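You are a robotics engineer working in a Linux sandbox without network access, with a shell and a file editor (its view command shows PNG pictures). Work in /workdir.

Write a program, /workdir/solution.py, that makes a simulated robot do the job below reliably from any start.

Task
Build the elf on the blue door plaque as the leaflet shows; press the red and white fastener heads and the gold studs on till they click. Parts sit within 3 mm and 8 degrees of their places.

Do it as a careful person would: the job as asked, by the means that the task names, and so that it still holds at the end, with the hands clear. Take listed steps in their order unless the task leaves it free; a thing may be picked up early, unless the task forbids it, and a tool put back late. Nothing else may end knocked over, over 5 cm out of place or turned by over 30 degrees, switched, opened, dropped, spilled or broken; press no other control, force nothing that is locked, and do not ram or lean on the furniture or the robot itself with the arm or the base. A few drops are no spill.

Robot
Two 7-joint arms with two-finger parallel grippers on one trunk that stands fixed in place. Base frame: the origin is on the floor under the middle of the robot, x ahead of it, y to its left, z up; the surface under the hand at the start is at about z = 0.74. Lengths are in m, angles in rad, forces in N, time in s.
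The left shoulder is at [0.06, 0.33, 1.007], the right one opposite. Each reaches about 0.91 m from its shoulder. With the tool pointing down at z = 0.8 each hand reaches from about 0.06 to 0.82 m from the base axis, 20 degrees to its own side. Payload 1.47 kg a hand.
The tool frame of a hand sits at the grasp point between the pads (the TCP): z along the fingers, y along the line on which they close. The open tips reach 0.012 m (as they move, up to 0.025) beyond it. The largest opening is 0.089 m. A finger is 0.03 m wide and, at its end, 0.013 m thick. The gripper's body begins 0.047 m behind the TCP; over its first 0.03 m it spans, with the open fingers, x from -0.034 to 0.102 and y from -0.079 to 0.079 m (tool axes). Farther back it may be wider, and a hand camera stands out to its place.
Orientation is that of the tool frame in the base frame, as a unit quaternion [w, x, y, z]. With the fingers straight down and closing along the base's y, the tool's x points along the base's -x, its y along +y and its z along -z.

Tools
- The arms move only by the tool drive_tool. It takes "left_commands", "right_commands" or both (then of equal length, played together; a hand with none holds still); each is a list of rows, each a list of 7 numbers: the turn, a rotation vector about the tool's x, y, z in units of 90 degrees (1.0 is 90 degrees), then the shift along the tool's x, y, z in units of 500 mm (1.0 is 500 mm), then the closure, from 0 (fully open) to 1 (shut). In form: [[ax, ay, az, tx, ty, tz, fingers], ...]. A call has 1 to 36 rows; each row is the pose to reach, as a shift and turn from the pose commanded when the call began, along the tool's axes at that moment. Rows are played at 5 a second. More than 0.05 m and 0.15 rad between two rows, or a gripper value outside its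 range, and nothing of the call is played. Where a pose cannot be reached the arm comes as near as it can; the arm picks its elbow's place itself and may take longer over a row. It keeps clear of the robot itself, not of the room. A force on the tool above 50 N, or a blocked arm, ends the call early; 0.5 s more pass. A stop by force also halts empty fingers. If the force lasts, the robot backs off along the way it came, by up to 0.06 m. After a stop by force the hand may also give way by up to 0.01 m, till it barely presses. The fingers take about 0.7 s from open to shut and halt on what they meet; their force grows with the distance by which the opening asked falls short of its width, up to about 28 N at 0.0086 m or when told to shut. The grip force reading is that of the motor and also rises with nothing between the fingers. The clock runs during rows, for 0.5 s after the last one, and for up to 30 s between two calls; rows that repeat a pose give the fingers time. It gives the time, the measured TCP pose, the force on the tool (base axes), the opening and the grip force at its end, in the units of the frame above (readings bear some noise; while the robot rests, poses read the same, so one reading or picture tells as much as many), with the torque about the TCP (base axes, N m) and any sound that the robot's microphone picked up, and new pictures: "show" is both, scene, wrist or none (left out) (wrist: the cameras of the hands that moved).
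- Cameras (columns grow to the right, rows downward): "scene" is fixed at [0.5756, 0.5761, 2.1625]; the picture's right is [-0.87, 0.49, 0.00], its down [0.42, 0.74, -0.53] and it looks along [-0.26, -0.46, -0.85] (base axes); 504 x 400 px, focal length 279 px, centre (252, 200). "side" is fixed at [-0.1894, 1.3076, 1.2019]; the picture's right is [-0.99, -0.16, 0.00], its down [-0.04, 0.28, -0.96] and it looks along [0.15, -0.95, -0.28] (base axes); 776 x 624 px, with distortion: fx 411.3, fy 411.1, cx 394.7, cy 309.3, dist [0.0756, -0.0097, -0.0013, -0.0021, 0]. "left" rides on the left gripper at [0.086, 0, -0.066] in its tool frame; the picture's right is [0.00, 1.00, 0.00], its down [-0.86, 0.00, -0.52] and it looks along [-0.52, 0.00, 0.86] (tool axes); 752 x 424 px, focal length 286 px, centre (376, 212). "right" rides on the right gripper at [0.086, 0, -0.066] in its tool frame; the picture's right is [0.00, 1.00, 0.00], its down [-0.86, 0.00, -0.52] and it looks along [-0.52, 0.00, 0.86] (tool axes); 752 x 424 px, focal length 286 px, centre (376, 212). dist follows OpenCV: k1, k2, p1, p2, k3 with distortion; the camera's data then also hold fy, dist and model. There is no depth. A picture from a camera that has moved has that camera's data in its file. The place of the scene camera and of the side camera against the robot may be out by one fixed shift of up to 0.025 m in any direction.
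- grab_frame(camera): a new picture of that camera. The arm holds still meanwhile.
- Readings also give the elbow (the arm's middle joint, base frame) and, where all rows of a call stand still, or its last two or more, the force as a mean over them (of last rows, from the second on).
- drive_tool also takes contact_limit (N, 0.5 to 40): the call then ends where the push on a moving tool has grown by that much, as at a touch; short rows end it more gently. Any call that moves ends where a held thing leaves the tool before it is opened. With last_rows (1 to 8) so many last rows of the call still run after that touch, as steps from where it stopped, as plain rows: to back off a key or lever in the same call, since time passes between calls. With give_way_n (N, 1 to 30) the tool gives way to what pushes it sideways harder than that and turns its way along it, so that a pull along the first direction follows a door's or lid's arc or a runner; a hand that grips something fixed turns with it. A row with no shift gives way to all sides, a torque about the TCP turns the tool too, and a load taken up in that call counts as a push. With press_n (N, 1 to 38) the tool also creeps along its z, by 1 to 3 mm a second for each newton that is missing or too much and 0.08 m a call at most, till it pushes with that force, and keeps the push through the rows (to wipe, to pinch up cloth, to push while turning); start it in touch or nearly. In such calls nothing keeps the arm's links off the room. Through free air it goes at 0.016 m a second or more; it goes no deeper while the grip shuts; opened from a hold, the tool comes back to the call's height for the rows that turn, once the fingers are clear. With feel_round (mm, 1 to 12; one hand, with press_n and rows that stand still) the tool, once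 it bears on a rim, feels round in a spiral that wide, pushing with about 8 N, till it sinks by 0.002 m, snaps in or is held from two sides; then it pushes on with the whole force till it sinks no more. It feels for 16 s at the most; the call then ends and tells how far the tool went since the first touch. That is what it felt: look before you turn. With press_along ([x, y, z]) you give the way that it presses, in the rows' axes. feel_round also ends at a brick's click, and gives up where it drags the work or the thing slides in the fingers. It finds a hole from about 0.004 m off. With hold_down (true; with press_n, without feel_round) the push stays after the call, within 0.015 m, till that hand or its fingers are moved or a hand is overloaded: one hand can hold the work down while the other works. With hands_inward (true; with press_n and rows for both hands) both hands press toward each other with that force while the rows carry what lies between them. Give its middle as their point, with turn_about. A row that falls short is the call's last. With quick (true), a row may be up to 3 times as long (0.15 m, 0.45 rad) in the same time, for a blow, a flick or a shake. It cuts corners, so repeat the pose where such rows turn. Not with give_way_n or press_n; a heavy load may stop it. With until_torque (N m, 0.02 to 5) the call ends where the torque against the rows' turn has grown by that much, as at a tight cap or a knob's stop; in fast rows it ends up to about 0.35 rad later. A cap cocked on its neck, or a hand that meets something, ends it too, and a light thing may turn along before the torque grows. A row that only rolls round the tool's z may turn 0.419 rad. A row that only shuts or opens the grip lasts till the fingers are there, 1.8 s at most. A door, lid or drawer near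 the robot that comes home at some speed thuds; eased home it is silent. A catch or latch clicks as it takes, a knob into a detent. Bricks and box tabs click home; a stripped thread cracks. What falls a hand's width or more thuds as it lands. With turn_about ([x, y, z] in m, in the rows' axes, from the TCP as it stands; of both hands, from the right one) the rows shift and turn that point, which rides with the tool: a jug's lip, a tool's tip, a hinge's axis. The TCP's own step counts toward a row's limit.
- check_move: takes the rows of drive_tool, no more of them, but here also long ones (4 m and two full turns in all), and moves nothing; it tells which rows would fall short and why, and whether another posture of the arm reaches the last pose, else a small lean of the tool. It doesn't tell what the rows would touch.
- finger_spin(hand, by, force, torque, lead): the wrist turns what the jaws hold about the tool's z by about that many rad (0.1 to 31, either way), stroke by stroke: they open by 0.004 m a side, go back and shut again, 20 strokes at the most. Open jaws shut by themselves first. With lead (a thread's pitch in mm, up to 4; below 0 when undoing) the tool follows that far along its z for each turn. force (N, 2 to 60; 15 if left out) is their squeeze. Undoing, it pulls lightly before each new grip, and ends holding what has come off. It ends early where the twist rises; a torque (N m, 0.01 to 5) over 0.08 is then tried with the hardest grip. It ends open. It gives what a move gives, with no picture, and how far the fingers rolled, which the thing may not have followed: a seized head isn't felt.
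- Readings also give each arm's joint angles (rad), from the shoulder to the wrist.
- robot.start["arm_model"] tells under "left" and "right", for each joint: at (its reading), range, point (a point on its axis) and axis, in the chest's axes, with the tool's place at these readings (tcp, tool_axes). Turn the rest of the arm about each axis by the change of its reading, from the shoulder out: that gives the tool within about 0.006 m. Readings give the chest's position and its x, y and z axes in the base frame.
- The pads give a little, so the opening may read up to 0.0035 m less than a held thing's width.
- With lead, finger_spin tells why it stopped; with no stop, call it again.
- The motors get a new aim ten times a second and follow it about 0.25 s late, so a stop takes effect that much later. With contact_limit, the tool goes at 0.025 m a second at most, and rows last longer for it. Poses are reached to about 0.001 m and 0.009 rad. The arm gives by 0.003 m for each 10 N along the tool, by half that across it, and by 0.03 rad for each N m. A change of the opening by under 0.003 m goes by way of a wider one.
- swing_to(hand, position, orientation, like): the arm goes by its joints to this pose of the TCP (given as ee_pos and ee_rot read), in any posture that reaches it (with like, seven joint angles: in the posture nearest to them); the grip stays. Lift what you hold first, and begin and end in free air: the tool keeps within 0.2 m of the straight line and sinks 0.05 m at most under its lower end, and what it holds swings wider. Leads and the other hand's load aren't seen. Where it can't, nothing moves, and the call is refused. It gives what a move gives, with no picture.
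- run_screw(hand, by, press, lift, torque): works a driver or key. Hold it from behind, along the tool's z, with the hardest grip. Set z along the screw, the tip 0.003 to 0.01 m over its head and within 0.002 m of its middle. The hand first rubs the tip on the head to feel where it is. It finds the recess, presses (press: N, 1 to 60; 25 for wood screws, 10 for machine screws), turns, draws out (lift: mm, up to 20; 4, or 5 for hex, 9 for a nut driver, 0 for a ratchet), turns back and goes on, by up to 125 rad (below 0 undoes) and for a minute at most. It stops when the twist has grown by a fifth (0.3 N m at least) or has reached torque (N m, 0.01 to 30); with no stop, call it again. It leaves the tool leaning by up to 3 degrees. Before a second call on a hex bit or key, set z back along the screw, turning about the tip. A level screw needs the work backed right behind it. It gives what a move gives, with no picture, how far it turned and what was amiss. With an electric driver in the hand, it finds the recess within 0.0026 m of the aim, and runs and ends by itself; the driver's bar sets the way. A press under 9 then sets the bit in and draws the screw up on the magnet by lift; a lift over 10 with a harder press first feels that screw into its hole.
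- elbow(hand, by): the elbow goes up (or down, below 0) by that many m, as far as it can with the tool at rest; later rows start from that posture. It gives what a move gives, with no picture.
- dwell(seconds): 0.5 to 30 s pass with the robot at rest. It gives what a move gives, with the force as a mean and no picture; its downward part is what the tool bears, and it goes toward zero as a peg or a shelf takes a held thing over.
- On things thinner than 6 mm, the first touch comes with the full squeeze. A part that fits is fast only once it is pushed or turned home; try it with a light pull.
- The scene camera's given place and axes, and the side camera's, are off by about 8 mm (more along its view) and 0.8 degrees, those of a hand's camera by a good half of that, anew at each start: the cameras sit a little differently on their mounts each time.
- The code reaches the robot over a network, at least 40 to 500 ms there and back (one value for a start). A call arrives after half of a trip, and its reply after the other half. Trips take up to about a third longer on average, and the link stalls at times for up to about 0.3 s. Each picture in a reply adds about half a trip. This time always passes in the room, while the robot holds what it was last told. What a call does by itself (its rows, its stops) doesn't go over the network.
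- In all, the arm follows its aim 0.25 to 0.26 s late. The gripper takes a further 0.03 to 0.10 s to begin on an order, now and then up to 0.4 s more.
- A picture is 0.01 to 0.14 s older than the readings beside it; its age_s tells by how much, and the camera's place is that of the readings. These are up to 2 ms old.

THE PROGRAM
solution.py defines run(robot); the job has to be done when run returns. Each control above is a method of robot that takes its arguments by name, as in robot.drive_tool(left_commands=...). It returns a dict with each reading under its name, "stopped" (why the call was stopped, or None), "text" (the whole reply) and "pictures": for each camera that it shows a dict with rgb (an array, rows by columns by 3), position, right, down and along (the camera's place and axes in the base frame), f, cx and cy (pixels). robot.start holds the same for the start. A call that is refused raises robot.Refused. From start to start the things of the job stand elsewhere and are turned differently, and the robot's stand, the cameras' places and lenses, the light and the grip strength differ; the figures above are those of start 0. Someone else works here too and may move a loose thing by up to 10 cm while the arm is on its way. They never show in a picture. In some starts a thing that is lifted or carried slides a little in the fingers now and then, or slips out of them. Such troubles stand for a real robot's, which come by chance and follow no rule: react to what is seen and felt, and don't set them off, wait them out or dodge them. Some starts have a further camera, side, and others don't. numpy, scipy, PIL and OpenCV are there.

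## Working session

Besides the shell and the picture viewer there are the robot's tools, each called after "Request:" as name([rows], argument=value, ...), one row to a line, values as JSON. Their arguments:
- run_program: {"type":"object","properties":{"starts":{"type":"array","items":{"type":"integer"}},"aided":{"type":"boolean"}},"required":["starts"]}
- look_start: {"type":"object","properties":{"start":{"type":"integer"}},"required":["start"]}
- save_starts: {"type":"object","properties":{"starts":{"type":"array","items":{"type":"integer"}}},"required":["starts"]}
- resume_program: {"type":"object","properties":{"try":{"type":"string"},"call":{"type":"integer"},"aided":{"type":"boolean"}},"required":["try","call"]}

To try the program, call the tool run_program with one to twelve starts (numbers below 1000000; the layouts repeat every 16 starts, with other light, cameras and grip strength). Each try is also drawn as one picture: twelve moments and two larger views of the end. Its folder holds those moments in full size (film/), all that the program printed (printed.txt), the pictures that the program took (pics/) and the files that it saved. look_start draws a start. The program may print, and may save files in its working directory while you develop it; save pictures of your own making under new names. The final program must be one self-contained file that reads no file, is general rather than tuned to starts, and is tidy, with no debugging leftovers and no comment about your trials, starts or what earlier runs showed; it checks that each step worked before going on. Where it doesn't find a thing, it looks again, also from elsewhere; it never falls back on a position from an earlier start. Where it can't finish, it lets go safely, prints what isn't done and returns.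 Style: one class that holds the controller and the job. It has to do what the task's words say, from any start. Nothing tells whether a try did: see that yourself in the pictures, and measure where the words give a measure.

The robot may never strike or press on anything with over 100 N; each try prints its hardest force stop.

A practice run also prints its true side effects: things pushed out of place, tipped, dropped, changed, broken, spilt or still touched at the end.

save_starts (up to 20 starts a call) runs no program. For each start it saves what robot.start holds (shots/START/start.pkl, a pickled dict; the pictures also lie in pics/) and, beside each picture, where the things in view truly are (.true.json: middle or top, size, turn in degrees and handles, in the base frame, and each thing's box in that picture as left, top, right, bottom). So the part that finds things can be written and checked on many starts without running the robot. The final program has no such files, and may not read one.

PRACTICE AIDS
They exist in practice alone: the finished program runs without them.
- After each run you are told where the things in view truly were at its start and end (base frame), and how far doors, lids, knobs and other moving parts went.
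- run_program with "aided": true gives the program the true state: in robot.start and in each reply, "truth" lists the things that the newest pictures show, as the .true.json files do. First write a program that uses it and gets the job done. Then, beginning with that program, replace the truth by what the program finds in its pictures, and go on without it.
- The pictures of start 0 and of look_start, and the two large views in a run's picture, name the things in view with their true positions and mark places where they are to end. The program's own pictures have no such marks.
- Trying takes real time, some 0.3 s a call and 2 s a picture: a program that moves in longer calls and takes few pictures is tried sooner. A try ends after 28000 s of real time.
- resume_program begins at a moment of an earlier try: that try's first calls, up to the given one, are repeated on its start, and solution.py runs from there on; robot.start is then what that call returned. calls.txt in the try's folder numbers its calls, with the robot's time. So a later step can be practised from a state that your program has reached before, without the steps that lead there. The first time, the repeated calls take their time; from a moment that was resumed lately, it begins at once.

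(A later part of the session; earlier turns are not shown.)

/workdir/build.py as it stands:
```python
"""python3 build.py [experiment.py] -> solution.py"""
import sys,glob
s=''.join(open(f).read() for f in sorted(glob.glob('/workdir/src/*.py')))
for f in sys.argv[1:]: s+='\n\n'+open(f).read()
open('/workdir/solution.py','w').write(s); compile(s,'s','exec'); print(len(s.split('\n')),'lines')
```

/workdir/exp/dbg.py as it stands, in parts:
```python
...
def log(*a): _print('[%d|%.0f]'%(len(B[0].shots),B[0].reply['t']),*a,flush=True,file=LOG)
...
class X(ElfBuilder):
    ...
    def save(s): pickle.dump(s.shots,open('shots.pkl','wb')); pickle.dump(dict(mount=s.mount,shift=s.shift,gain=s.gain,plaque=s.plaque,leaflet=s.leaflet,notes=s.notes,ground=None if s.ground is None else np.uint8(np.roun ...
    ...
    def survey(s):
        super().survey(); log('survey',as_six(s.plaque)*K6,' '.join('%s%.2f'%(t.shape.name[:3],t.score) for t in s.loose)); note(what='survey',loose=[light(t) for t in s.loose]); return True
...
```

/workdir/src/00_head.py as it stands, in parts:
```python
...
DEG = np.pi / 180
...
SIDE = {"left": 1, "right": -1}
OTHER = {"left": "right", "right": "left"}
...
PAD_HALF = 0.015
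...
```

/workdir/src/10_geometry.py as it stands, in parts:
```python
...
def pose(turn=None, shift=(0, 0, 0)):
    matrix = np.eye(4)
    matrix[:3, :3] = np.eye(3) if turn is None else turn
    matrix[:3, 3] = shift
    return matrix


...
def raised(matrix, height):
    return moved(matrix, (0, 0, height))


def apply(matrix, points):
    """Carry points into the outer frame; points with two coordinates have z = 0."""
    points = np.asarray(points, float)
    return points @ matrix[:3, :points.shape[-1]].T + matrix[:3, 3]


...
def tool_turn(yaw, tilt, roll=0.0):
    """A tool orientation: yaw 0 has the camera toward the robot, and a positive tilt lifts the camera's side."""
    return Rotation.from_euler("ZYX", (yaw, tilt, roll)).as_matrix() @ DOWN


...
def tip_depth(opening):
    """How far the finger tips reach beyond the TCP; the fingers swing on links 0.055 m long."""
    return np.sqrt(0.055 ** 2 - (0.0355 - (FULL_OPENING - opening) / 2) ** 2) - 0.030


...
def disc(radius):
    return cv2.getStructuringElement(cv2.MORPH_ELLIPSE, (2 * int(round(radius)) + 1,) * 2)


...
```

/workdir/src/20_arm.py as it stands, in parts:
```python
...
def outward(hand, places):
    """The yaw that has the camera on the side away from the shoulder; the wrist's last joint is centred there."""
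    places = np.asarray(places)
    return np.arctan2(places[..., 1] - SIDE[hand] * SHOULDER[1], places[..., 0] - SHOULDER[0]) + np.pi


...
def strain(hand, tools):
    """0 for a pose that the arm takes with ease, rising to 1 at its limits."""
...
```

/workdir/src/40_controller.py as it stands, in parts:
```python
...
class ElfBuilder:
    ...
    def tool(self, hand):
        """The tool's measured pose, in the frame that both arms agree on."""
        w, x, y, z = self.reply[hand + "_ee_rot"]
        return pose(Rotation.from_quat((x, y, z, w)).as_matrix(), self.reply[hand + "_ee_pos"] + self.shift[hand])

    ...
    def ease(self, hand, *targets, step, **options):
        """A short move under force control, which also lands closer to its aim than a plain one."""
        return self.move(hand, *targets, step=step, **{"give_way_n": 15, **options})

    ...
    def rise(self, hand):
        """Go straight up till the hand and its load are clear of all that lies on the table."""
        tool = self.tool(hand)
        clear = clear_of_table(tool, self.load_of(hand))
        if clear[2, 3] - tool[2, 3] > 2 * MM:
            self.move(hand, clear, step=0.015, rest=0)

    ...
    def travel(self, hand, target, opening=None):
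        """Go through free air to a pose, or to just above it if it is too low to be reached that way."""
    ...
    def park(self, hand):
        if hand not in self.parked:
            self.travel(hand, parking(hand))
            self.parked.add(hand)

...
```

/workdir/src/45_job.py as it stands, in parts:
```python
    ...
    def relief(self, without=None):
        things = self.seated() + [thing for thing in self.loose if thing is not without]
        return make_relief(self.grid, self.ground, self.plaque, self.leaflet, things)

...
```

Request:
run_program(starts=[118,120], aided=true)

```text
start 118: the program ran to its end; ended at 290 s after 129 calls; force stops 0; side effects: none; picture: runs/023_start118/film.png
truly, at the start (base frame, m): door plaque middle [0.59, 0.04, 0.756], turned 88.0 degrees; elf hand middle [0.519, -0.263, 0.749], turned -108.0 degrees; elf boot middle [0.719, -0.387, 0.756], turned 159.0 degrees; elf hand middle [0.606, 0.485, 0.747], turned -35.0 degrees; elf boot middle [0.645, 0.253, 0.758], turned -53.0 degrees; elf sleeve middle [0.5, -0.17, 0.749], turned -3.0 degrees; elf sleeve middle [0.613, 0.377, 0.758], turned 126.0 degrees; elf thigh middle [0.554, 0.378, 0.754], turned 88.0 degrees; elf thigh middle [0.418, 0.333, 0.743], turned 89.0 degrees; elf tunic middle [0.758, -0.242, 0.757], turned 71.0 degrees; elf head middle [0.843, 0.4, 0.756], turned 170.0 degrees; fastener head middle [0.747, -0.301, 0.751], turned -81.0 degrees; fastener head middle [0.611, -0.456, 0.745], turned -127.0 degrees; fastener head middle [0.462, -0.287, 0.751], turned -22.0 degrees; fastener head middle [0.65, -0.359, 0.751], turned 20.0 degrees; fastener head middle [0.422, -0.46, 0.745], turned 164.0 degrees
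truly, at the end (base frame, m): door plaque middle [0.64, 0.025, 0.756], turned 88.0 degrees; elf hand middle [0.519, -0.263, 0.749], turned -108.0 degrees; elf boot middle [0.719, -0.383, 0.757], turned 154.0 degrees; elf hand middle [0.606, 0.485, 0.747], turned -35.0 degrees; elf boot middle [0.645, 0.253, 0.758], turned -53.0 degrees; elf sleeve middle [0.5, -0.17, 0.749], turned -3.0 degrees; elf sleeve middle [0.613, 0.377, 0.758], turned 126.0 degrees; elf thigh middle [0.554, 0.378, 0.754], turned 88.0 degrees; elf thigh middle [0.418, 0.333, 0.743], turned 89.0 degrees; elf tunic middle [0.758, -0.242, 0.757], turned 71.0 degrees; elf head middle [0.843, 0.4, 0.756], turned 170.0 degrees; fastener head middle [0.747, -0.301, 0.751], turned -81.0 degrees; fastener head middle [0.611, -0.456, 0.745], turned -127.0 degrees; fastener head middle [0.65, -0.359, 0.751], turned 20.0 degrees; fastener head middle [0.509, -0.456, 0.745], turned 122.0 degrees; parts board middle [0.602, -0.275, 0.747], turned -90.0 degrees

start 120: the program crashed; ended at 167 s after 73 calls; force stops 0; side effects: none; picture: runs/023_start120/film.png
truly, at the start (base frame, m): door plaque middle [0.676, 0.073, 0.756], turned 90.0 degrees; elf hand middle [0.582, -0.279, 0.749], turned 6.0 degrees; elf boot middle [0.79, -0.338, 0.754], turned 15.0 degrees; elf hand middle [0.652, 0.464, 0.758], turned -152.0 degrees; elf boot middle [0.729, 0.316, 0.749], turned -3.0 degrees; elf sleeve middle [0.562, -0.173, 0.749], turned 176.0 degrees; elf sleeve middle [0.649, 0.303, 0.756], turned -109.0 degrees; elf thigh middle [0.828, 0.33, 0.753], turned 108.0 degrees; elf thigh middle [0.518, 0.5, 0.747], turned -48.0 degrees; elf tunic middle [0.703, -0.143, 0.762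], turned -161.0 degrees; elf head middle [0.81, 0.514, 0.76], turned 94.0 degrees; fastener head middle [0.795, -0.253, 0.751], turned 45.0 degrees; fastener head middle [0.721, -0.255, 0.751], turned 135.0 degrees; fastener head middle [0.869, -0.066, 0.745], turned -114.0 degrees; fastener head middle [0.505, -0.341, 0.751], turned -62.0 degrees; fastener head middle [0.635, -0.41, 0.745], turned 20.0 degrees
truly, at the end (base frame, m): door plaque middle [0.676, 0.073, 0.756], turned 90.0 degrees; elf hand middle [0.582, -0.279, 0.749], turned 6.0 degrees; elf boot middle [0.79, -0.338, 0.754], turned 15.0 degrees; elf hand middle [0.652, 0.464, 0.758], turned -152.0 degrees; elf boot middle [0.729, 0.316, 0.749], turned -3.0 degrees; elf sleeve middle [0.562, -0.173, 0.749], turned 176.0 degrees; elf sleeve middle [0.649, 0.303, 0.756], turned -109.0 degrees; elf thigh middle [0.828, 0.33, 0.753], turned 108.0 degrees; elf thigh middle [0.518, 0.5, 0.747], turned -48.0 degrees; elf tunic middle [0.703, -0.143, 0.762], turned -161.0 degrees; elf head middle [0.81, 0.514, 0.76], turned 94.0 degrees; fastener head middle [0.721, -0.255, 0.751], turned 135.0 degrees; fastener head middle [0.869, -0.066, 0.745], turned -114.0 degrees; fastener head middle [0.505, -0.341, 0.751], turned -62.0 degrees; fastener head middle [0.635, -0.41, 0.745], turned 20.0 degrees; fastener head middle [0.577, -0.411, 0.745], turned -134.0 degrees
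Traceback (most recent call last):
  File "solution.py", line 2338, in run
    b.travel(h,raised(T,.02),w); b.ease(h,raised(T,.005),step=.005); b.ease(h,raised(T,-.005),step=.0005,contact_limit=1.5)
    ~~~~~~~~^^^^^^^^^^^^^^^^^^^
  File "solution.py", line 1786, in travel
    raise RuntimeError(f"the {hand} arm doesn't get to its place")
RuntimeError: the right arm doesn't get to its place
```

```bash
cd /workdir; for r in runs/023*; do echo $r; grep -v "plaque\|last\|round\|survey" $r/log.txt | cut -c1-130; done
```

```text
runs/023_start118
[0|2] SWING left [ 0.7 -0.2 -0.2  2.1 -0.   1.2 -2.7] [ 0.8 -0.2 -0.3  2.1 -0.1  1.2 -2.6] [439.7 144.2 996.7]
[0|6] SWING right [ 1.4 -0.6 -0.8  2.1 -0.4  1.4 -2.4] [ 0.8 -0.4 -0.4  2.2 -0.1  1.3 -2.7] [ 417.4 -201.5 1040.8]
[18|136]   drive [15, 1.5] err [ 2.  -0.1 14.1] w 0.0 stopped in row 4 (left hand): the force on the tool changed by as much as wa
[18|136] TOUCH left 0 9.14 [0.5 0.8 1.9] 0.0
[18|144]   drive [15, 1.5] err [ 1.7  3.  20.5] w 35.1 stopped in row 5 (left hand): the force on the tool changed by as much as w
[18|144] TOUCH left 30 15.52 [0.  0.  0.9] 0.0351
[18|157]   drive [] err [  0.3   0.3 -28. ] w 0.0  ['right hand out of reach, approached as far as the arm can: row 2 (row 2: join
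[18|162] SWING right [ 3.1 -1.3 -1.6  1.2 -1.3  1.6  0.5] [ 0.6  0.7  0.   1.3 -0.   1.1  0. ] [599.1  37.6 871.5]
[18|168]   drive [15, 1.5] err [1.1 0.6 9.2] w 0.0 stopped in row 4 (right hand): the force on the tool changed by as much as was 
[18|168] TOUCH right 0 4.24 [0.5 0.6 0.7] 0.0
[18|178]   drive [15, 1.5] err [0.3 0.4 4.2] w 34.9 stopped in row 12 (right hand): the force on the tool changed by as much as wa
[18|178] TOUCH right 30 -0.78 [-0.7  0.1 -0.3] 0.0349
[20|187] inspect boot 0.85 [ 726.2 -387.2  757.7] slope 14
[20|187] TRY 35.9 45 right 102.0 w 41.5 ov 4.4 [-152.2   37.9  -16.7]
[22|194] inspect boot 0.85 [ 726.3 -387.3  757.5] slope 14
[22|194] TRY 35.9 15 right 102.0 w 41.5 ov 4.4 [-152.2   37.9  -16.6]
[24|201] inspect boot 0.86 [ 726.4 -387.1  757.5] slope 15
[24|201] TRY 41.5 30 right 2.4 w 41.5 ov 4.4 [-147.6   23.2  -14.4]
[25|212]   squeeze 36.5 -> 37.0 F 0 dt 1.5 dz 0.2 [-0.4  0.2]  [-0.6  0.2  0.3]
[25|214]   squeeze 48.5 -> 48.3 F 0 dt 1.7 dz 0.2 [-0.4  0.2]  [ 0.4  0.2 -0.1]
[25|214] >>> Trouble the fingers have no proper hold of the boot
[28|222] PLAQUE MOVED [-14.3 -47.7   0.    0.    0.   -0.5]
[30|230] inspect boot 0.86 [ 726.9 -384.8  757.6] slope 15
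[30|230] TRY 33.2 55 right 3.1 w 33.2 ov 4.4 [-134.4   53.1  -24.7]
[31|242]   squeeze 28.2 -> 33.8 F 16 dt 2.0 dz 0.3 [ 0.3 -0.2]  [0.1 0.1 0.1]
[31|243]   squeeze 0.0 -> 33.8 F 28 dt 1.3 dz 0.3 [ 0.3 -0.2]  [-0.3  0.   0.3]
[31|246]  held w 33.8 [-0.4  0.   0.1]
[32|246]  load 0.69 [ 0.1 -0.2  0.2] [ 0.1 -0.2 -0.5]
[34|262] inspect boot 0.85 [ 726.8 -384.2  757.6] slope 15
[34|262] TRY 35.9 45 right 102.2 w 33.3 ov 4.4 [-133.4   26.3  -16.6]
[36|269] inspect boot 0.85 [ 726.9 -384.1  757.7] slope 15
[36|269] TRY 41.5 15 right 102.2 w 33.3 ov 4.4 [-133.6   26.7  -16.8]
[38|276] inspect boot 0.84 [ 726.9 -384.1  757.7] slope 15
[38|276] TRY 35.9 30 right 102.2 w 33.3 ov 4.4 [-133.6   26.7  -16.6]
[40|282] inspect boot 0.85 [ 727.1 -384.2  757.8] slope 15
[40|282] TRY 35.9 15 right 102.2 w 33.3 ov 4.4 [-133.7   26.8  -16.8]
[42|289] inspect boot 0.84 [ 726.7 -384.3  757.9] slope 15
[42|289] TRY 42.4 30 right 102.2 w 33.3 ov 4.4 [-133.5   27.   -16.4]
runs/023_start120
[0|2] SWING left [ 0.7 -0.4 -0.3  2.1 -0.1  1.4 -2.7] [ 0.8 -0.4 -0.4  2.1 -0.1  1.4 -2.7] [ 416.6  201.6 1053.3]
[0|4] SWING right [ 1.1 -0.4 -0.4  2.1 -0.2  1.4 -2.4] [ 0.8 -0.4 -0.1  2.1 -0.1  1.4 -2.5] [ 369.3 -131.8 1075.9]
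[8|54] SWING left [ 1.8  1.  -1.6  2.2  0.6  0.8  0.8] [ 0.8  0.  -0.5  2.2 -0.7  0.9  1.7] [543.6 260.6 931.1]
[18|124] SWING right [-1.8 -0.6  1.2  2.1  0.6  1.3 -0.4] [-0.5 -0.1  0.1  2.1  0.   1.1 -0. ] [ 459.3 -500.   979.7]
[18|134]   drive [15, 1.5] err [0.1 0.4 6.4] w 0.2 stopped in row 12 (left hand): the force on the tool changed by as much as was 
[18|134] TOUCH left 0 1.43 [-1.1  0.2  0.7] 0.0002
[18|143]   drive [15, 1.5] err [0.2 0.1 6.3] w 34.8 stopped in row 10 (left hand): the force on the tool changed by as much as was
[18|143] TOUCH left 30 1.31 [-0.4 -0.1  0.7] 0.0348
[18|153]   drive [] err [-10.2 -24.1   1.3] w 0.0  ['right hand out of reach, approached as far as the arm can: row 17 (row 17: th
[18|154]   drive [] err [ -2.3  -0.5 -64.7] w 0.0  ['right hand out of reach, approached as far as the arm can: row 1 (row 1: the 
[18|156] SWING right [ 0.5  1.3  0.3  0.4 -0.3  1.5  0.1] [ 0.5  1.2  0.2  0.5 -0.2  1.4  0.1] [674.7  47.7 835.5]
[18|157]   drive [] err [-12.8 -23.5  18.9] w 0.0  ['right hand out of reach, approached as far as the arm can: row 1 (row 1: the 
[18|158]   drive [] err [ -2.3  -1.6 -45.8] w 0.0  ['right hand out of reach, approached as far as the arm can: row 1 (row 1: the 
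[18|160] SWING right [ 0.5  1.2  0.2  0.4 -0.2  1.5  0.1] [ 0.5  1.2  0.2  0.5 -0.2  1.5  0.1] [672.   47.2 853.4]
[18|161]   drive [] err [-15.2 -24.3  36.2] w 0.0  ['right hand out of reach, approached as far as the arm can: row 1 (row 1: the 
[18|162]   drive [] err [ -1.8  -0.9 -37.1] w 0.0  ['right hand out of reach, approached as far as the arm can: row 1 (row 1: the 
[18|163] SWING right [ 0.5  1.2  0.1  0.5 -0.1  1.5  0.1] [ 0.5  1.2  0.1  0.5 -0.1  1.5  0.1] [670.   47.5 862.3]
[18|164]   drive [] err [-15.7 -22.2  39.3] w 0.0  ['right hand out of reach, approached as far as the arm can: row 1 (row 1: the 
[18|165]   drive [] err [ -1.1  -0.3 -35.9] w 0.0  ['right hand out of reach, approached as far as the arm can: row 1 (row 1: the 
[18|167] SWING right [ 0.5  1.2  0.1  0.4 -0.1  1.5  0. ] [ 0.5  1.2  0.1  0.4 -0.1  1.5  0. ] [670.3  49.9 864.5]
```

```bash
cd /workdir && cat > exp/e_touch.py <<'E'
def run(robot):
    b=X(robot)
    try:
        b.survey(); R=b.relief()
        flat=(cv2.dilate(R.widened[0],disc(42))-cv2.erode(R.widened[0],disc(42))<1e-4)
        for h in SIDE:
            b.park(OTHER[h]); P=b.plaque[:3,3]; sg=SIDE[h]
            spots=[apply(b.plaque,(x,y,0)) for x in (-.082,.082) for y in (.12,-.09)]; spots=sorted(spots,key=lambda p:p[0]-sg*p[1])[:1]
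            for want in ((.45,sg*.2),(.5,sg*.55),(.75,sg*.55)):
                xy=b.grid.xy[flat]; k=np.linalg.norm(xy-want,axis=1).argmin(); spots.append(np.r_[xy[k],R.ground[flat][k]])
            for i,p in enumerate(spots):
                for tilt,w,turn in ((0,.014,0),(45,.014,0),(45,.014,1.3)) if i==0 else ((15,.014,0),):
                    turn=tool_turn(outward(h,p)+turn,tilt*DEG); T=pose(turn,p-turn@(-PAD_HALF*(tilt>0),0,tip_depth(w)))
                    if strain(h,T)>.9: continue
                    b.travel(h,raised(T,.02),w); b.ease(h,raised(T,.004),step=.005,contact_limit=5); f0=np.array(b.reply[h+'_force']); b.ease(h,raised(T,-.005),step=.0005,contact_limit=3)
                    z=(b.tool(h)-T)[2,3]*1e3; b.reply=b.robot.dwell(seconds=1)
                    log('TOUCH',h,p*1e3,tilt,'z %.2f %.2f raw %.2f F %.1f'%(z,(b.tool(h)-T)[2,3]*1e3,((b.tool(h)-T)[2,3]-b.shift[h][2])*1e3,b.reply[h+'_force'][2]-f0[2])); b.rise(h)
    finally: b.save()
E
python3 build.py exp/dbg.py exp/e_touch.py
```

```text
2348 lines
```

Request:
run_program(starts=[117,120,115], aided=true)

```text
start 117: the program ran to its end; ended at 199 s after 82 calls; force stops 0; side effects: none; picture: runs/024_start117/film.png
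truly, at the start (base frame, m): door plaque middle [0.602, 0.075, 0.756], turned -90.0 degrees; elf hand middle [0.437, -0.166, 0.748], turned -12.0 degrees; elf boot middle [0.735, -0.314, 0.756], turned -137.0 degrees; elf hand middle [0.589, 0.448, 0.758], turned 111.0 degrees; elf boot middle [0.623, 0.348, 0.758], turned -68.0 degrees; elf sleeve middle [0.556, -0.254, 0.749], turned 69.0 degrees; elf sleeve middle [0.732, 0.355, 0.756], turned -180.0 degrees; elf thigh middle [0.519, 0.356, 0.757], turned -172.0 degrees; elf thigh middle [0.484, 0.441, 0.749], turned 28.0 degrees; elf tunic middle [0.583, -0.132, 0.762], turned 175.0 degrees; elf head middle [0.788, 0.507, 0.757], turned 139.0 degrees; fastener head middle [0.645, -0.311, 0.751], turned 0.0 degrees; fastener head middle [0.408, -0.078, 0.745], turned 67.0 degrees; fastener head middle [0.414, -0.011, 0.745], turned 17.0 degrees; fastener head middle [0.751, -0.407, 0.745], turned 91.0 degrees; fastener head middle [0.539, -0.337, 0.751], turned 126.0 degrees
truly, at the end (base frame, m): door plaque middle [0.602, 0.075, 0.756], turned -90.0 degrees; elf hand middle [0.437, -0.166, 0.748], turned -12.0 degrees; elf boot middle [0.735, -0.314, 0.756], turned -137.0 degrees; elf hand middle [0.589, 0.448, 0.758], turned 111.0 degrees; elf boot middle [0.623, 0.348, 0.758], turned -68.0 degrees; elf sleeve middle [0.556, -0.254, 0.749], turned 69.0 degrees; elf sleeve middle [0.732, 0.355, 0.756], turned -180.0 degrees; elf thigh middle [0.519, 0.356, 0.757], turned -172.0 degrees; elf thigh middle [0.484, 0.441, 0.749], turned 28.0 degrees; elf tunic middle [0.583, -0.132, 0.762], turned 175.0 degrees; elf head middle [0.788, 0.507, 0.757], turned 139.0 degrees; fastener head middle [0.751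, -0.407, 0.745], turned 91.0 degrees; cab roof middle [0.595, -0.625, 0.75], turned -94.0 degrees; engine cab middle [0.595, -0.735, 0.775], turned -85.0 degrees; cow catcher middle [0.486, -0.66, 0.753], turned -84.0 degrees; parts board middle [0.627, 0.418, 0.747], turned -88.0 degrees

start 120: the program ran to its end; ended at 207 s after 84 calls; force stops 0; side effects: none; picture: runs/024_start120/film.png
truly, at the start (base frame, m): door plaque middle [0.676, 0.073, 0.756], turned 90.0 degrees; elf hand middle [0.582, -0.279, 0.749], turned 6.0 degrees; elf boot middle [0.79, -0.338, 0.754], turned 15.0 degrees; elf hand middle [0.652, 0.464, 0.758], turned -152.0 degrees; elf boot middle [0.729, 0.316, 0.749], turned -3.0 degrees; elf sleeve middle [0.562, -0.173, 0.749], turned 176.0 degrees; elf sleeve middle [0.649, 0.303, 0.756], turned -109.0 degrees; elf thigh middle [0.828, 0.33, 0.753], turned 108.0 degrees; elf thigh middle [0.518, 0.5, 0.747], turned -48.0 degrees; elf tunic middle [0.703, -0.143, 0.762], turned -161.0 degrees; elf head middle [0.81, 0.514, 0.76], turned 94.0 degrees; fastener head middle [0.795, -0.253, 0.751], turned 45.0 degrees; fastener head middle [0.721, -0.255, 0.751], turned 135.0 degrees; fastener head middle [0.869, -0.066, 0.745], turned -114.0 degrees; fastener head middle [0.505, -0.341, 0.751], turned -62.0 degrees; fastener head middle [0.635, -0.41, 0.745], turned 20.0 degrees
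truly, at the end (base frame, m): door plaque middle [0.676, 0.073, 0.756], turned 90.0 degrees; elf hand middle [0.582, -0.279, 0.749], turned 6.0 degrees; elf boot middle [0.79, -0.338, 0.754], turned 15.0 degrees; elf hand middle [0.652, 0.464, 0.758], turned -152.0 degrees; elf boot middle [0.729, 0.316, 0.749], turned -3.0 degrees; elf sleeve middle [0.562, -0.173, 0.749], turned 176.0 degrees; elf sleeve middle [0.649, 0.303, 0.756], turned -109.0 degrees; elf thigh middle [0.828, 0.33, 0.753], turned 108.0 degrees; elf thigh middle [0.518, 0.5, 0.747], turned -48.0 degrees; elf tunic middle [0.703, -0.143, 0.762], turned -161.0 degrees; elf head middle [0.81, 0.514, 0.76], turned 94.0 degrees; fastener head middle [0.721, -0.255, 0.751], turned 135.0 degrees; cab roof middle [0.645, -0.625, 0.75], turned -94.0 degrees; engine cab middle [0.645, -0.735, 0.775], turned -85.0 degrees; cow catcher middle [0.536, -0.66, 0.753], turned -84.0 degrees; coal bunker middle [0.535, -0.755, 0.755], turned -95.0 degrees

start 115: the program ran to its end; ended at 197 s after 81 calls; force stops 0; side effects: none; picture: runs/024_start115/film.png
truly, at the start (base frame, m): door plaque middle [0.609, -0.074, 0.756], turned -89.0 degrees; elf hand middle [0.421, -0.419, 0.746], turned 134.0 degrees; elf boot middle [0.726, -0.517, 0.749], turned 10.0 degrees; elf hand middle [0.693, 0.326, 0.754], turned -140.0 degrees; elf boot middle [0.537, 0.139, 0.753], turned 93.0 degrees; elf sleeve middle [0.581, -0.362, 0.749], turned 119.0 degrees; elf sleeve middle [0.78, 0.195, 0.754], turned 82.0 degrees; elf thigh middle [0.484, 0.256, 0.747], turned -25.0 degrees; elf thigh middle [0.611, 0.427, 0.743], turned -116.0 degrees; elf tunic middle [0.747, -0.342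, 0.758], turned 29.0 degrees; elf head middle [0.828, 0.306, 0.757], turned -7.0 degrees; fastener head middle [0.409, -0.341, 0.745], turned 135.0 degrees; fastener head middle [0.462, -0.316, 0.751], turned 40.0 degrees; fastener head middle [0.586, -0.225, 0.748], turned 154.0 degrees; fastener head middle [0.631, -0.56, 0.745], turned 158.0 degrees; fastener head middle [0.825, -0.411, 0.745], turned -166.0 degrees
truly, at the end (base frame, m): door plaque middle [0.609, -0.074, 0.756], turned -89.0 degrees; elf hand middle [0.421, -0.419, 0.746], turned 134.0 degrees; elf boot middle [0.726, -0.517, 0.749], turned 10.0 degrees; elf hand middle [0.693, 0.326, 0.754], turned -140.0 degrees; elf boot middle [0.537, 0.139, 0.753], turned 93.0 degrees; elf sleeve middle [0.581, -0.362, 0.749], turned 119.0 degrees; elf sleeve middle [0.78, 0.195, 0.754], turned 82.0 degrees; elf thigh middle [0.484, 0.256, 0.747], turned -25.0 degrees; elf tunic middle [0.747, -0.342, 0.758], turned 29.0 degrees; elf head middle [0.828, 0.306, 0.757], turned -7.0 degrees; fastener head middle [0.631, -0.56, 0.745], turned 158.0 degrees; fastener head middle [0.825, -0.411, 0.745], turned -166.0 degrees; cab roof middle [0.595, -0.775, 0.75], turned -94.0 degrees; parts board middle [0.602, -0.375, 0.747], turned -90.0 degrees; star topper middle [0.47, 0.705, 0.774], turned -90.0 degrees; engine cab middle [0.595, -0.885, 0.775], turned -85.0 degrees
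```

```bash
cd /workdir; for r in runs/024*; do echo $r; grep "TOUCH" $r/log.txt | cut -c1-130; done
```

```text
runs/024_start115
[18|127] TOUCH left [517.5   7.2 754. ] 0 z 0.84 0.84 raw 0.24 F 1.7
[18|143] TOUCH left [517.5   7.2 754. ] 45 z 0.85 0.85 raw 0.24 F 0.3
[18|155] TOUCH left [750.3 550.1 740. ] 15 z 0.81 0.81 raw 0.20 F -0.2
[18|170] TOUCH right [ 519.1 -156.8  754. ] 0 z -0.34 -0.34 raw 0.34 F 0.5
[18|182] TOUCH right [ 519.1 -156.8  754. ] 45 z -0.43 -0.43 raw 0.24 F 0.1
[18|196] TOUCH right [ 762.3 -596.9  740. ] 15 z -0.37 -0.27 raw 0.40 F 0.7
runs/024_start117
[18|132] TOUCH left [510.7 156.4 754. ] 0 z 1.05 1.15 raw 0.24 F 0.0
[18|144] TOUCH left [510.7 156.4 754. ] 45 z 0.95 0.95 raw 0.04 F 1.0
[18|155] TOUCH left [742.8 608.5 740. ] 15 z 1.01 1.01 raw 0.10 F -1.0
[18|171] TOUCH right [510.8  -7.6 754. ] 0 z -0.93 -0.93 raw 0.04 F 0.0
[18|183] TOUCH right [510.8  -7.6 754. ] 45 z -1.03 -0.93 raw 0.04 F 0.5
[18|198] TOUCH right [ 749.8 -549.5  740. ] 15 z -0.86 -0.76 raw 0.20 F 0.5
runs/024_start120
[18|133] TOUCH left [556.2 152.9 754. ] 0 z 1.35 1.35 raw 0.34 F -0.2
[18|151] TOUCH left [556.2 152.9 754. ] 45 z 1.05 1.05 raw 0.04 F 0.1
[18|163] TOUCH left [734.2 586.4 740. ] 15 z 1.12 1.12 raw 0.10 F 0.4
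[18|178] TOUCH right [558.2 -11.1 754. ] 0 z -0.17 -0.17 raw 0.24 F 1.1
[18|191] TOUCH right [558.2 -11.1 754. ] 45 z -0.26 -0.26 raw 0.14 F 0.2
[18|206] TOUCH right [ 750.2 -549.6  740. ] 15 z -0.30 -0.30 raw 0.10 F 0.1
```

```bash
cd /workdir; ls; wc -l src/*.py
```

```text
build.py
exp
mont.py
pics
py
runs
sh.py
shots
show.py
solution.py
src
src_015
src_021
src_021b
start0
v
    81 src/00_head.py
   129 src/05_data.py
   452 src/10_geometry.py
   184 src/15_caps.py
   357 src/17_table.py
   131 src/20_arm.py
   336 src/25_plan.py
   193 src/40_controller.py
   373 src/45_job.py
     4 src/50_run.py
  2240 total
```

```bash
cd /workdir; cat src/40_controller.py
```

```text
# ---------------------------------------------------------------- the robot and its job

class ElfBuilder:
    """Drives both arms and builds the elf. A step that goes wrong raises RuntimeError and is then tried anew."""

    def __init__(self, robot):
        self.robot = robot
        self.reply = robot.start
        self.opening = {hand: FULL_OPENING for hand in SIDE}
        self.mount = {hand: np.eye(4) for hand in SIDE}
        self.shift = {hand: np.zeros(3) for hand in SIDE}
        self.gain = {hand: np.ones(3, np.float32) for hand in SIDE}
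        self.parked = set()
        self.plaque = self.leaflet = self.grid = self.ground = None
        self.steps = make_steps()
        self.loose = []
        self.load = None
        self.failures = []
        self.last_place = None
        self.searches = 0

    # ------------------------------------------------------------ moving

    def tool(self, hand):
        """The tool's measured pose, in the frame that both arms agree on."""
        w, x, y, z = self.reply[hand + "_ee_rot"]
        return pose(Rotation.from_quat((x, y, z, w)).as_matrix(), self.reply[hand + "_ee_pos"] + self.shift[hand])

    def width(self, hand):
        return self.reply[hand + "_gripper_width"]

    def clicked(self):
        return "snap" in self.reply["text"]

    def drive(self, hand, poses, opening=None, **options):
        """Play these poses as rows. Tells whether the arm went all the way."""
        if opening is not None:
            self.opening[hand] = opening
        closure = float(np.clip(1 - self.opening[hand] / FULL_OPENING, 0, 1))
        start = self.tool(hand)
        for first in range(0, len(poses), 20):
            batch = poses[first:first + 20]
            rows = [row_for(start, target, closure) for target in batch]
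            self.reply = self.robot.drive_tool(**{hand + "_commands": rows}, **options)
            if self.reply["stopped"] or "out of reach" in self.reply["text"]:
                return False
            start = batch[-1]
        return True

    def move(self, hand, *targets, opening=None, step=0.045, rest=1, **options):
        poses = path(hand, (self.tool(hand),) + targets, step)
        return self.drive(hand, poses + poses[-1:] * rest, opening, **options)

    def ease(self, hand, *targets, step, **options):
        """A short move under force control, which also lands closer to its aim than a plain one."""
        return self.move(hand, *targets, step=step, **{"give_way_n": 15, **options})

    def set_opening(self, hand, opening):
        self.drive(hand, [self.tool(hand)] * 2, opening)

    def joints(self, hand):
        return np.array(self.reply[hand + "_joint angles"])

    def at_ease(self, hand):
        return ((EASY_JOINTS[0] < self.joints(hand)) & (self.joints(hand) < EASY_JOINTS[1])).all()

    def swing(self, hand, tool):
        """Swing to this pose in the posture with the elbow up, from which no joint's end is near; False if it can't."""
        arm, joints = arm_shape(hand, tool), self.joints(hand)
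        like = np.array([-SIDE[hand] * arm.bearing, 0.2, 0, joints[3], 0, abs(arm.bend), SIDE[hand] * arm.twist])
        x, y, z, w = Rotation.from_matrix(tool[:3, :3]).as_quat()
        try:
            self.reply = self.robot.swing_to(hand=hand, position=(tool[:3, 3] - self.shift[hand]).tolist(),
                                             orientation=[w, x, y, z], like=like.tolist())
        except self.robot.Refused:
            return False
        return True

    def raise_elbow(self, hand):
        """Change to the posture with the elbow up, in place if that can be done, or else at the parking place."""
        tool = self.tool(hand)
        self.move(hand, raised(tool, max(SWING_Z - tool[2, 3], 0)))
        if not self.swing(hand, self.tool(hand)):
            # A flipped wrist swings back in little room only while the tool points outward.
            pointing = parking(hand, 25 * DEG)
            self.head_for(hand, pointing)
            self.swing(hand, pointing @ pose(None, (0.07, 0, 0.07)))

    def rise(self, hand):
        """Go straight up till the hand and its load are clear of all that lies on the table."""
        tool = self.tool(hand)
        clear = clear_of_table(tool, self.load_of(hand))
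        if clear[2, 3] - tool[2, 3] > 2 * MM:
            self.move(hand, clear, step=0.015, rest=0)

    def head_for(self, hand, target, opening=None):
        """Set off through free air for a pose. Tells whether the arm got there."""
        self.check_load(hand)
        poses = route(hand, self.tool(hand), target, self.load_of(hand), self.leaflet)
        arrived = self.drive(hand, poses + poses[-1:] * 2, opening)
        self.check_load(hand)
        if self.reply["stopped"]:
            raise RuntimeError(f"the {hand} arm was stopped on its way")
        return arrived

    def travel(self, hand, target, opening=None):
        """Go through free air to a pose, or to just above it if it is too low to be reached that way."""
        self.parked.discard(hand)
        self.rise(hand)
        for attempt in range(4):
            if self.head_for(hand, target, opening) and (attempt or self.at_ease(hand)):
                return
            self.raise_elbow(hand)
        raise RuntimeError(f"the {hand} arm doesn't get to its place")

    def park(self, hand):
        if hand not in self.parked:
            self.travel(hand, parking(hand))
            self.parked.add(hand)

    # ------------------------------------------------------------ looking

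    def view_from(self, hand, picture):
        axes = Rotation.from_matrix(np.stack([picture[name] for name in ("right", "down", "along")], 1)).as_matrix()
        given = pose(axes, picture["position"] + self.shift[hand])
        view = Record(hand=hand, rgb=picture["rgb"] * self.gain[hand], f=picture["f"], given=given,
                      centre=np.array([picture["cx"], picture["cy"]]) - 0.5, camera=given @ self.mount[hand],
                      tool=self.tool(hand), opening=self.width(hand))
        view.free = free_mask(view)
        return view

    def look(self, hand):
        return self.view_from(hand, self.robot.grab_frame(camera=hand)["pictures"][hand])

    def look_from(self, hand, tool):
        self.park(OTHER[hand])
        self.travel(hand, tool, FULL_OPENING)
        return self.look(hand)

    def look_at(self, hand, target, distance, turn=0.0, tilt=CAMERA_SLANT):
        return self.look_from(hand, camera_pose(hand, target, distance, turn, tilt))

    def look_closely(self, hand, target, distance, turn=0.0):
        """Two pictures of a spot, from left and right of it."""
        tool = camera_pose(hand, target, distance, turn, 18 * DEG, 6 * DEG)
        return [self.look_from(hand, moved(tool, side * 0.05 * tool[:3, 1])) for side in (-1, 1)]

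    def find_plaque(self, views):
        """The plaque's pose, from these pictures or else from new ones."""
        fresh = (self.look_at(hand, np.array([x, y, PLAQUE_Z]), 0.32) for x, y in PLAQUE_SEARCH for hand in SIDE)
        for view in chain(views, fresh):
            seen = plaque_from_flakes(view)
            if seen:
                return flat_pose(*seen.pose[:2, 3], PLAQUE_Z, yaw_of(seen.pose))
        raise RuntimeError("the plaque isn't to be seen")

    def track_plaque(self, views):
        """Follow the plaque if these pictures show that it has been shifted."""
        for view in views:
            if seen := plaque_from_flakes(view, self.plaque) or plaque_from_flakes(view):
                corners = box((0, 0), PLAQUE_HALF)
                found = flat_pose(*seen.pose[:2, 3], PLAQUE_Z, yaw_of(seen.pose))
                away = np.linalg.norm(apply(found, seen.points.mean(0)) - view.camera[:3, 3])
                if abs(apply(found, corners) - apply(self.plaque, corners)).max() > 4 * MM * max(away / 0.24, 1) ** 2:
                    self.plaque = found
                return

    def calibrate(self, hand):
        """Find on the plaque how the hand's camera sits on its mount and renders colours, and the arm's offset."""
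        views = [self.look_at(hand, self.plaque[:3, 3], distance, turn, tilt * DEG) for distance, turn, tilt in (
            (0.3, 0, 31), (0.25, -1.3, 10), (0.22, 0, 0), (0.25, 1.3, 10), (0.22, 0, 42))]
        plaque, scatter = self.plaque, np.inf
        for slack in (30 * MM, 6 * MM):
            sightings = [(view, seen) for view in views if (seen := plaque_from_flakes(view, plaque, slack))]
            if len(sightings) < 4:
                break
            self.mount[hand], plaque, scatter = fit_mount(sightings)
            for view in views:
                view.camera = view.given @ self.mount[hand]
        if scatter > 0.6:
            raise RuntimeError(f"the {hand} camera's pictures of the plaque don't agree")
        if not self.shift[OTHER[hand]].any():
            self.plaque = flat_pose(*plaque[:2, 3], PLAQUE_Z, yaw_of(plaque))
        shift = self.plaque[:3, 3] - plaque[:3, 3]
        spots = apply(plaque, circle((0, -0.005), 0.012, 8))
        gain = np.float32(PLAQUE_BLUE / np.median([sample(view.rgb, project(view, spots)) for view in views], (0, 1)))
        self.shift[hand] += shift
        self.gain[hand] *= gain
        for view in views:
            view.rgb, view.camera = view.rgb * gain, moved(view.camera, shift)
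        return views
```

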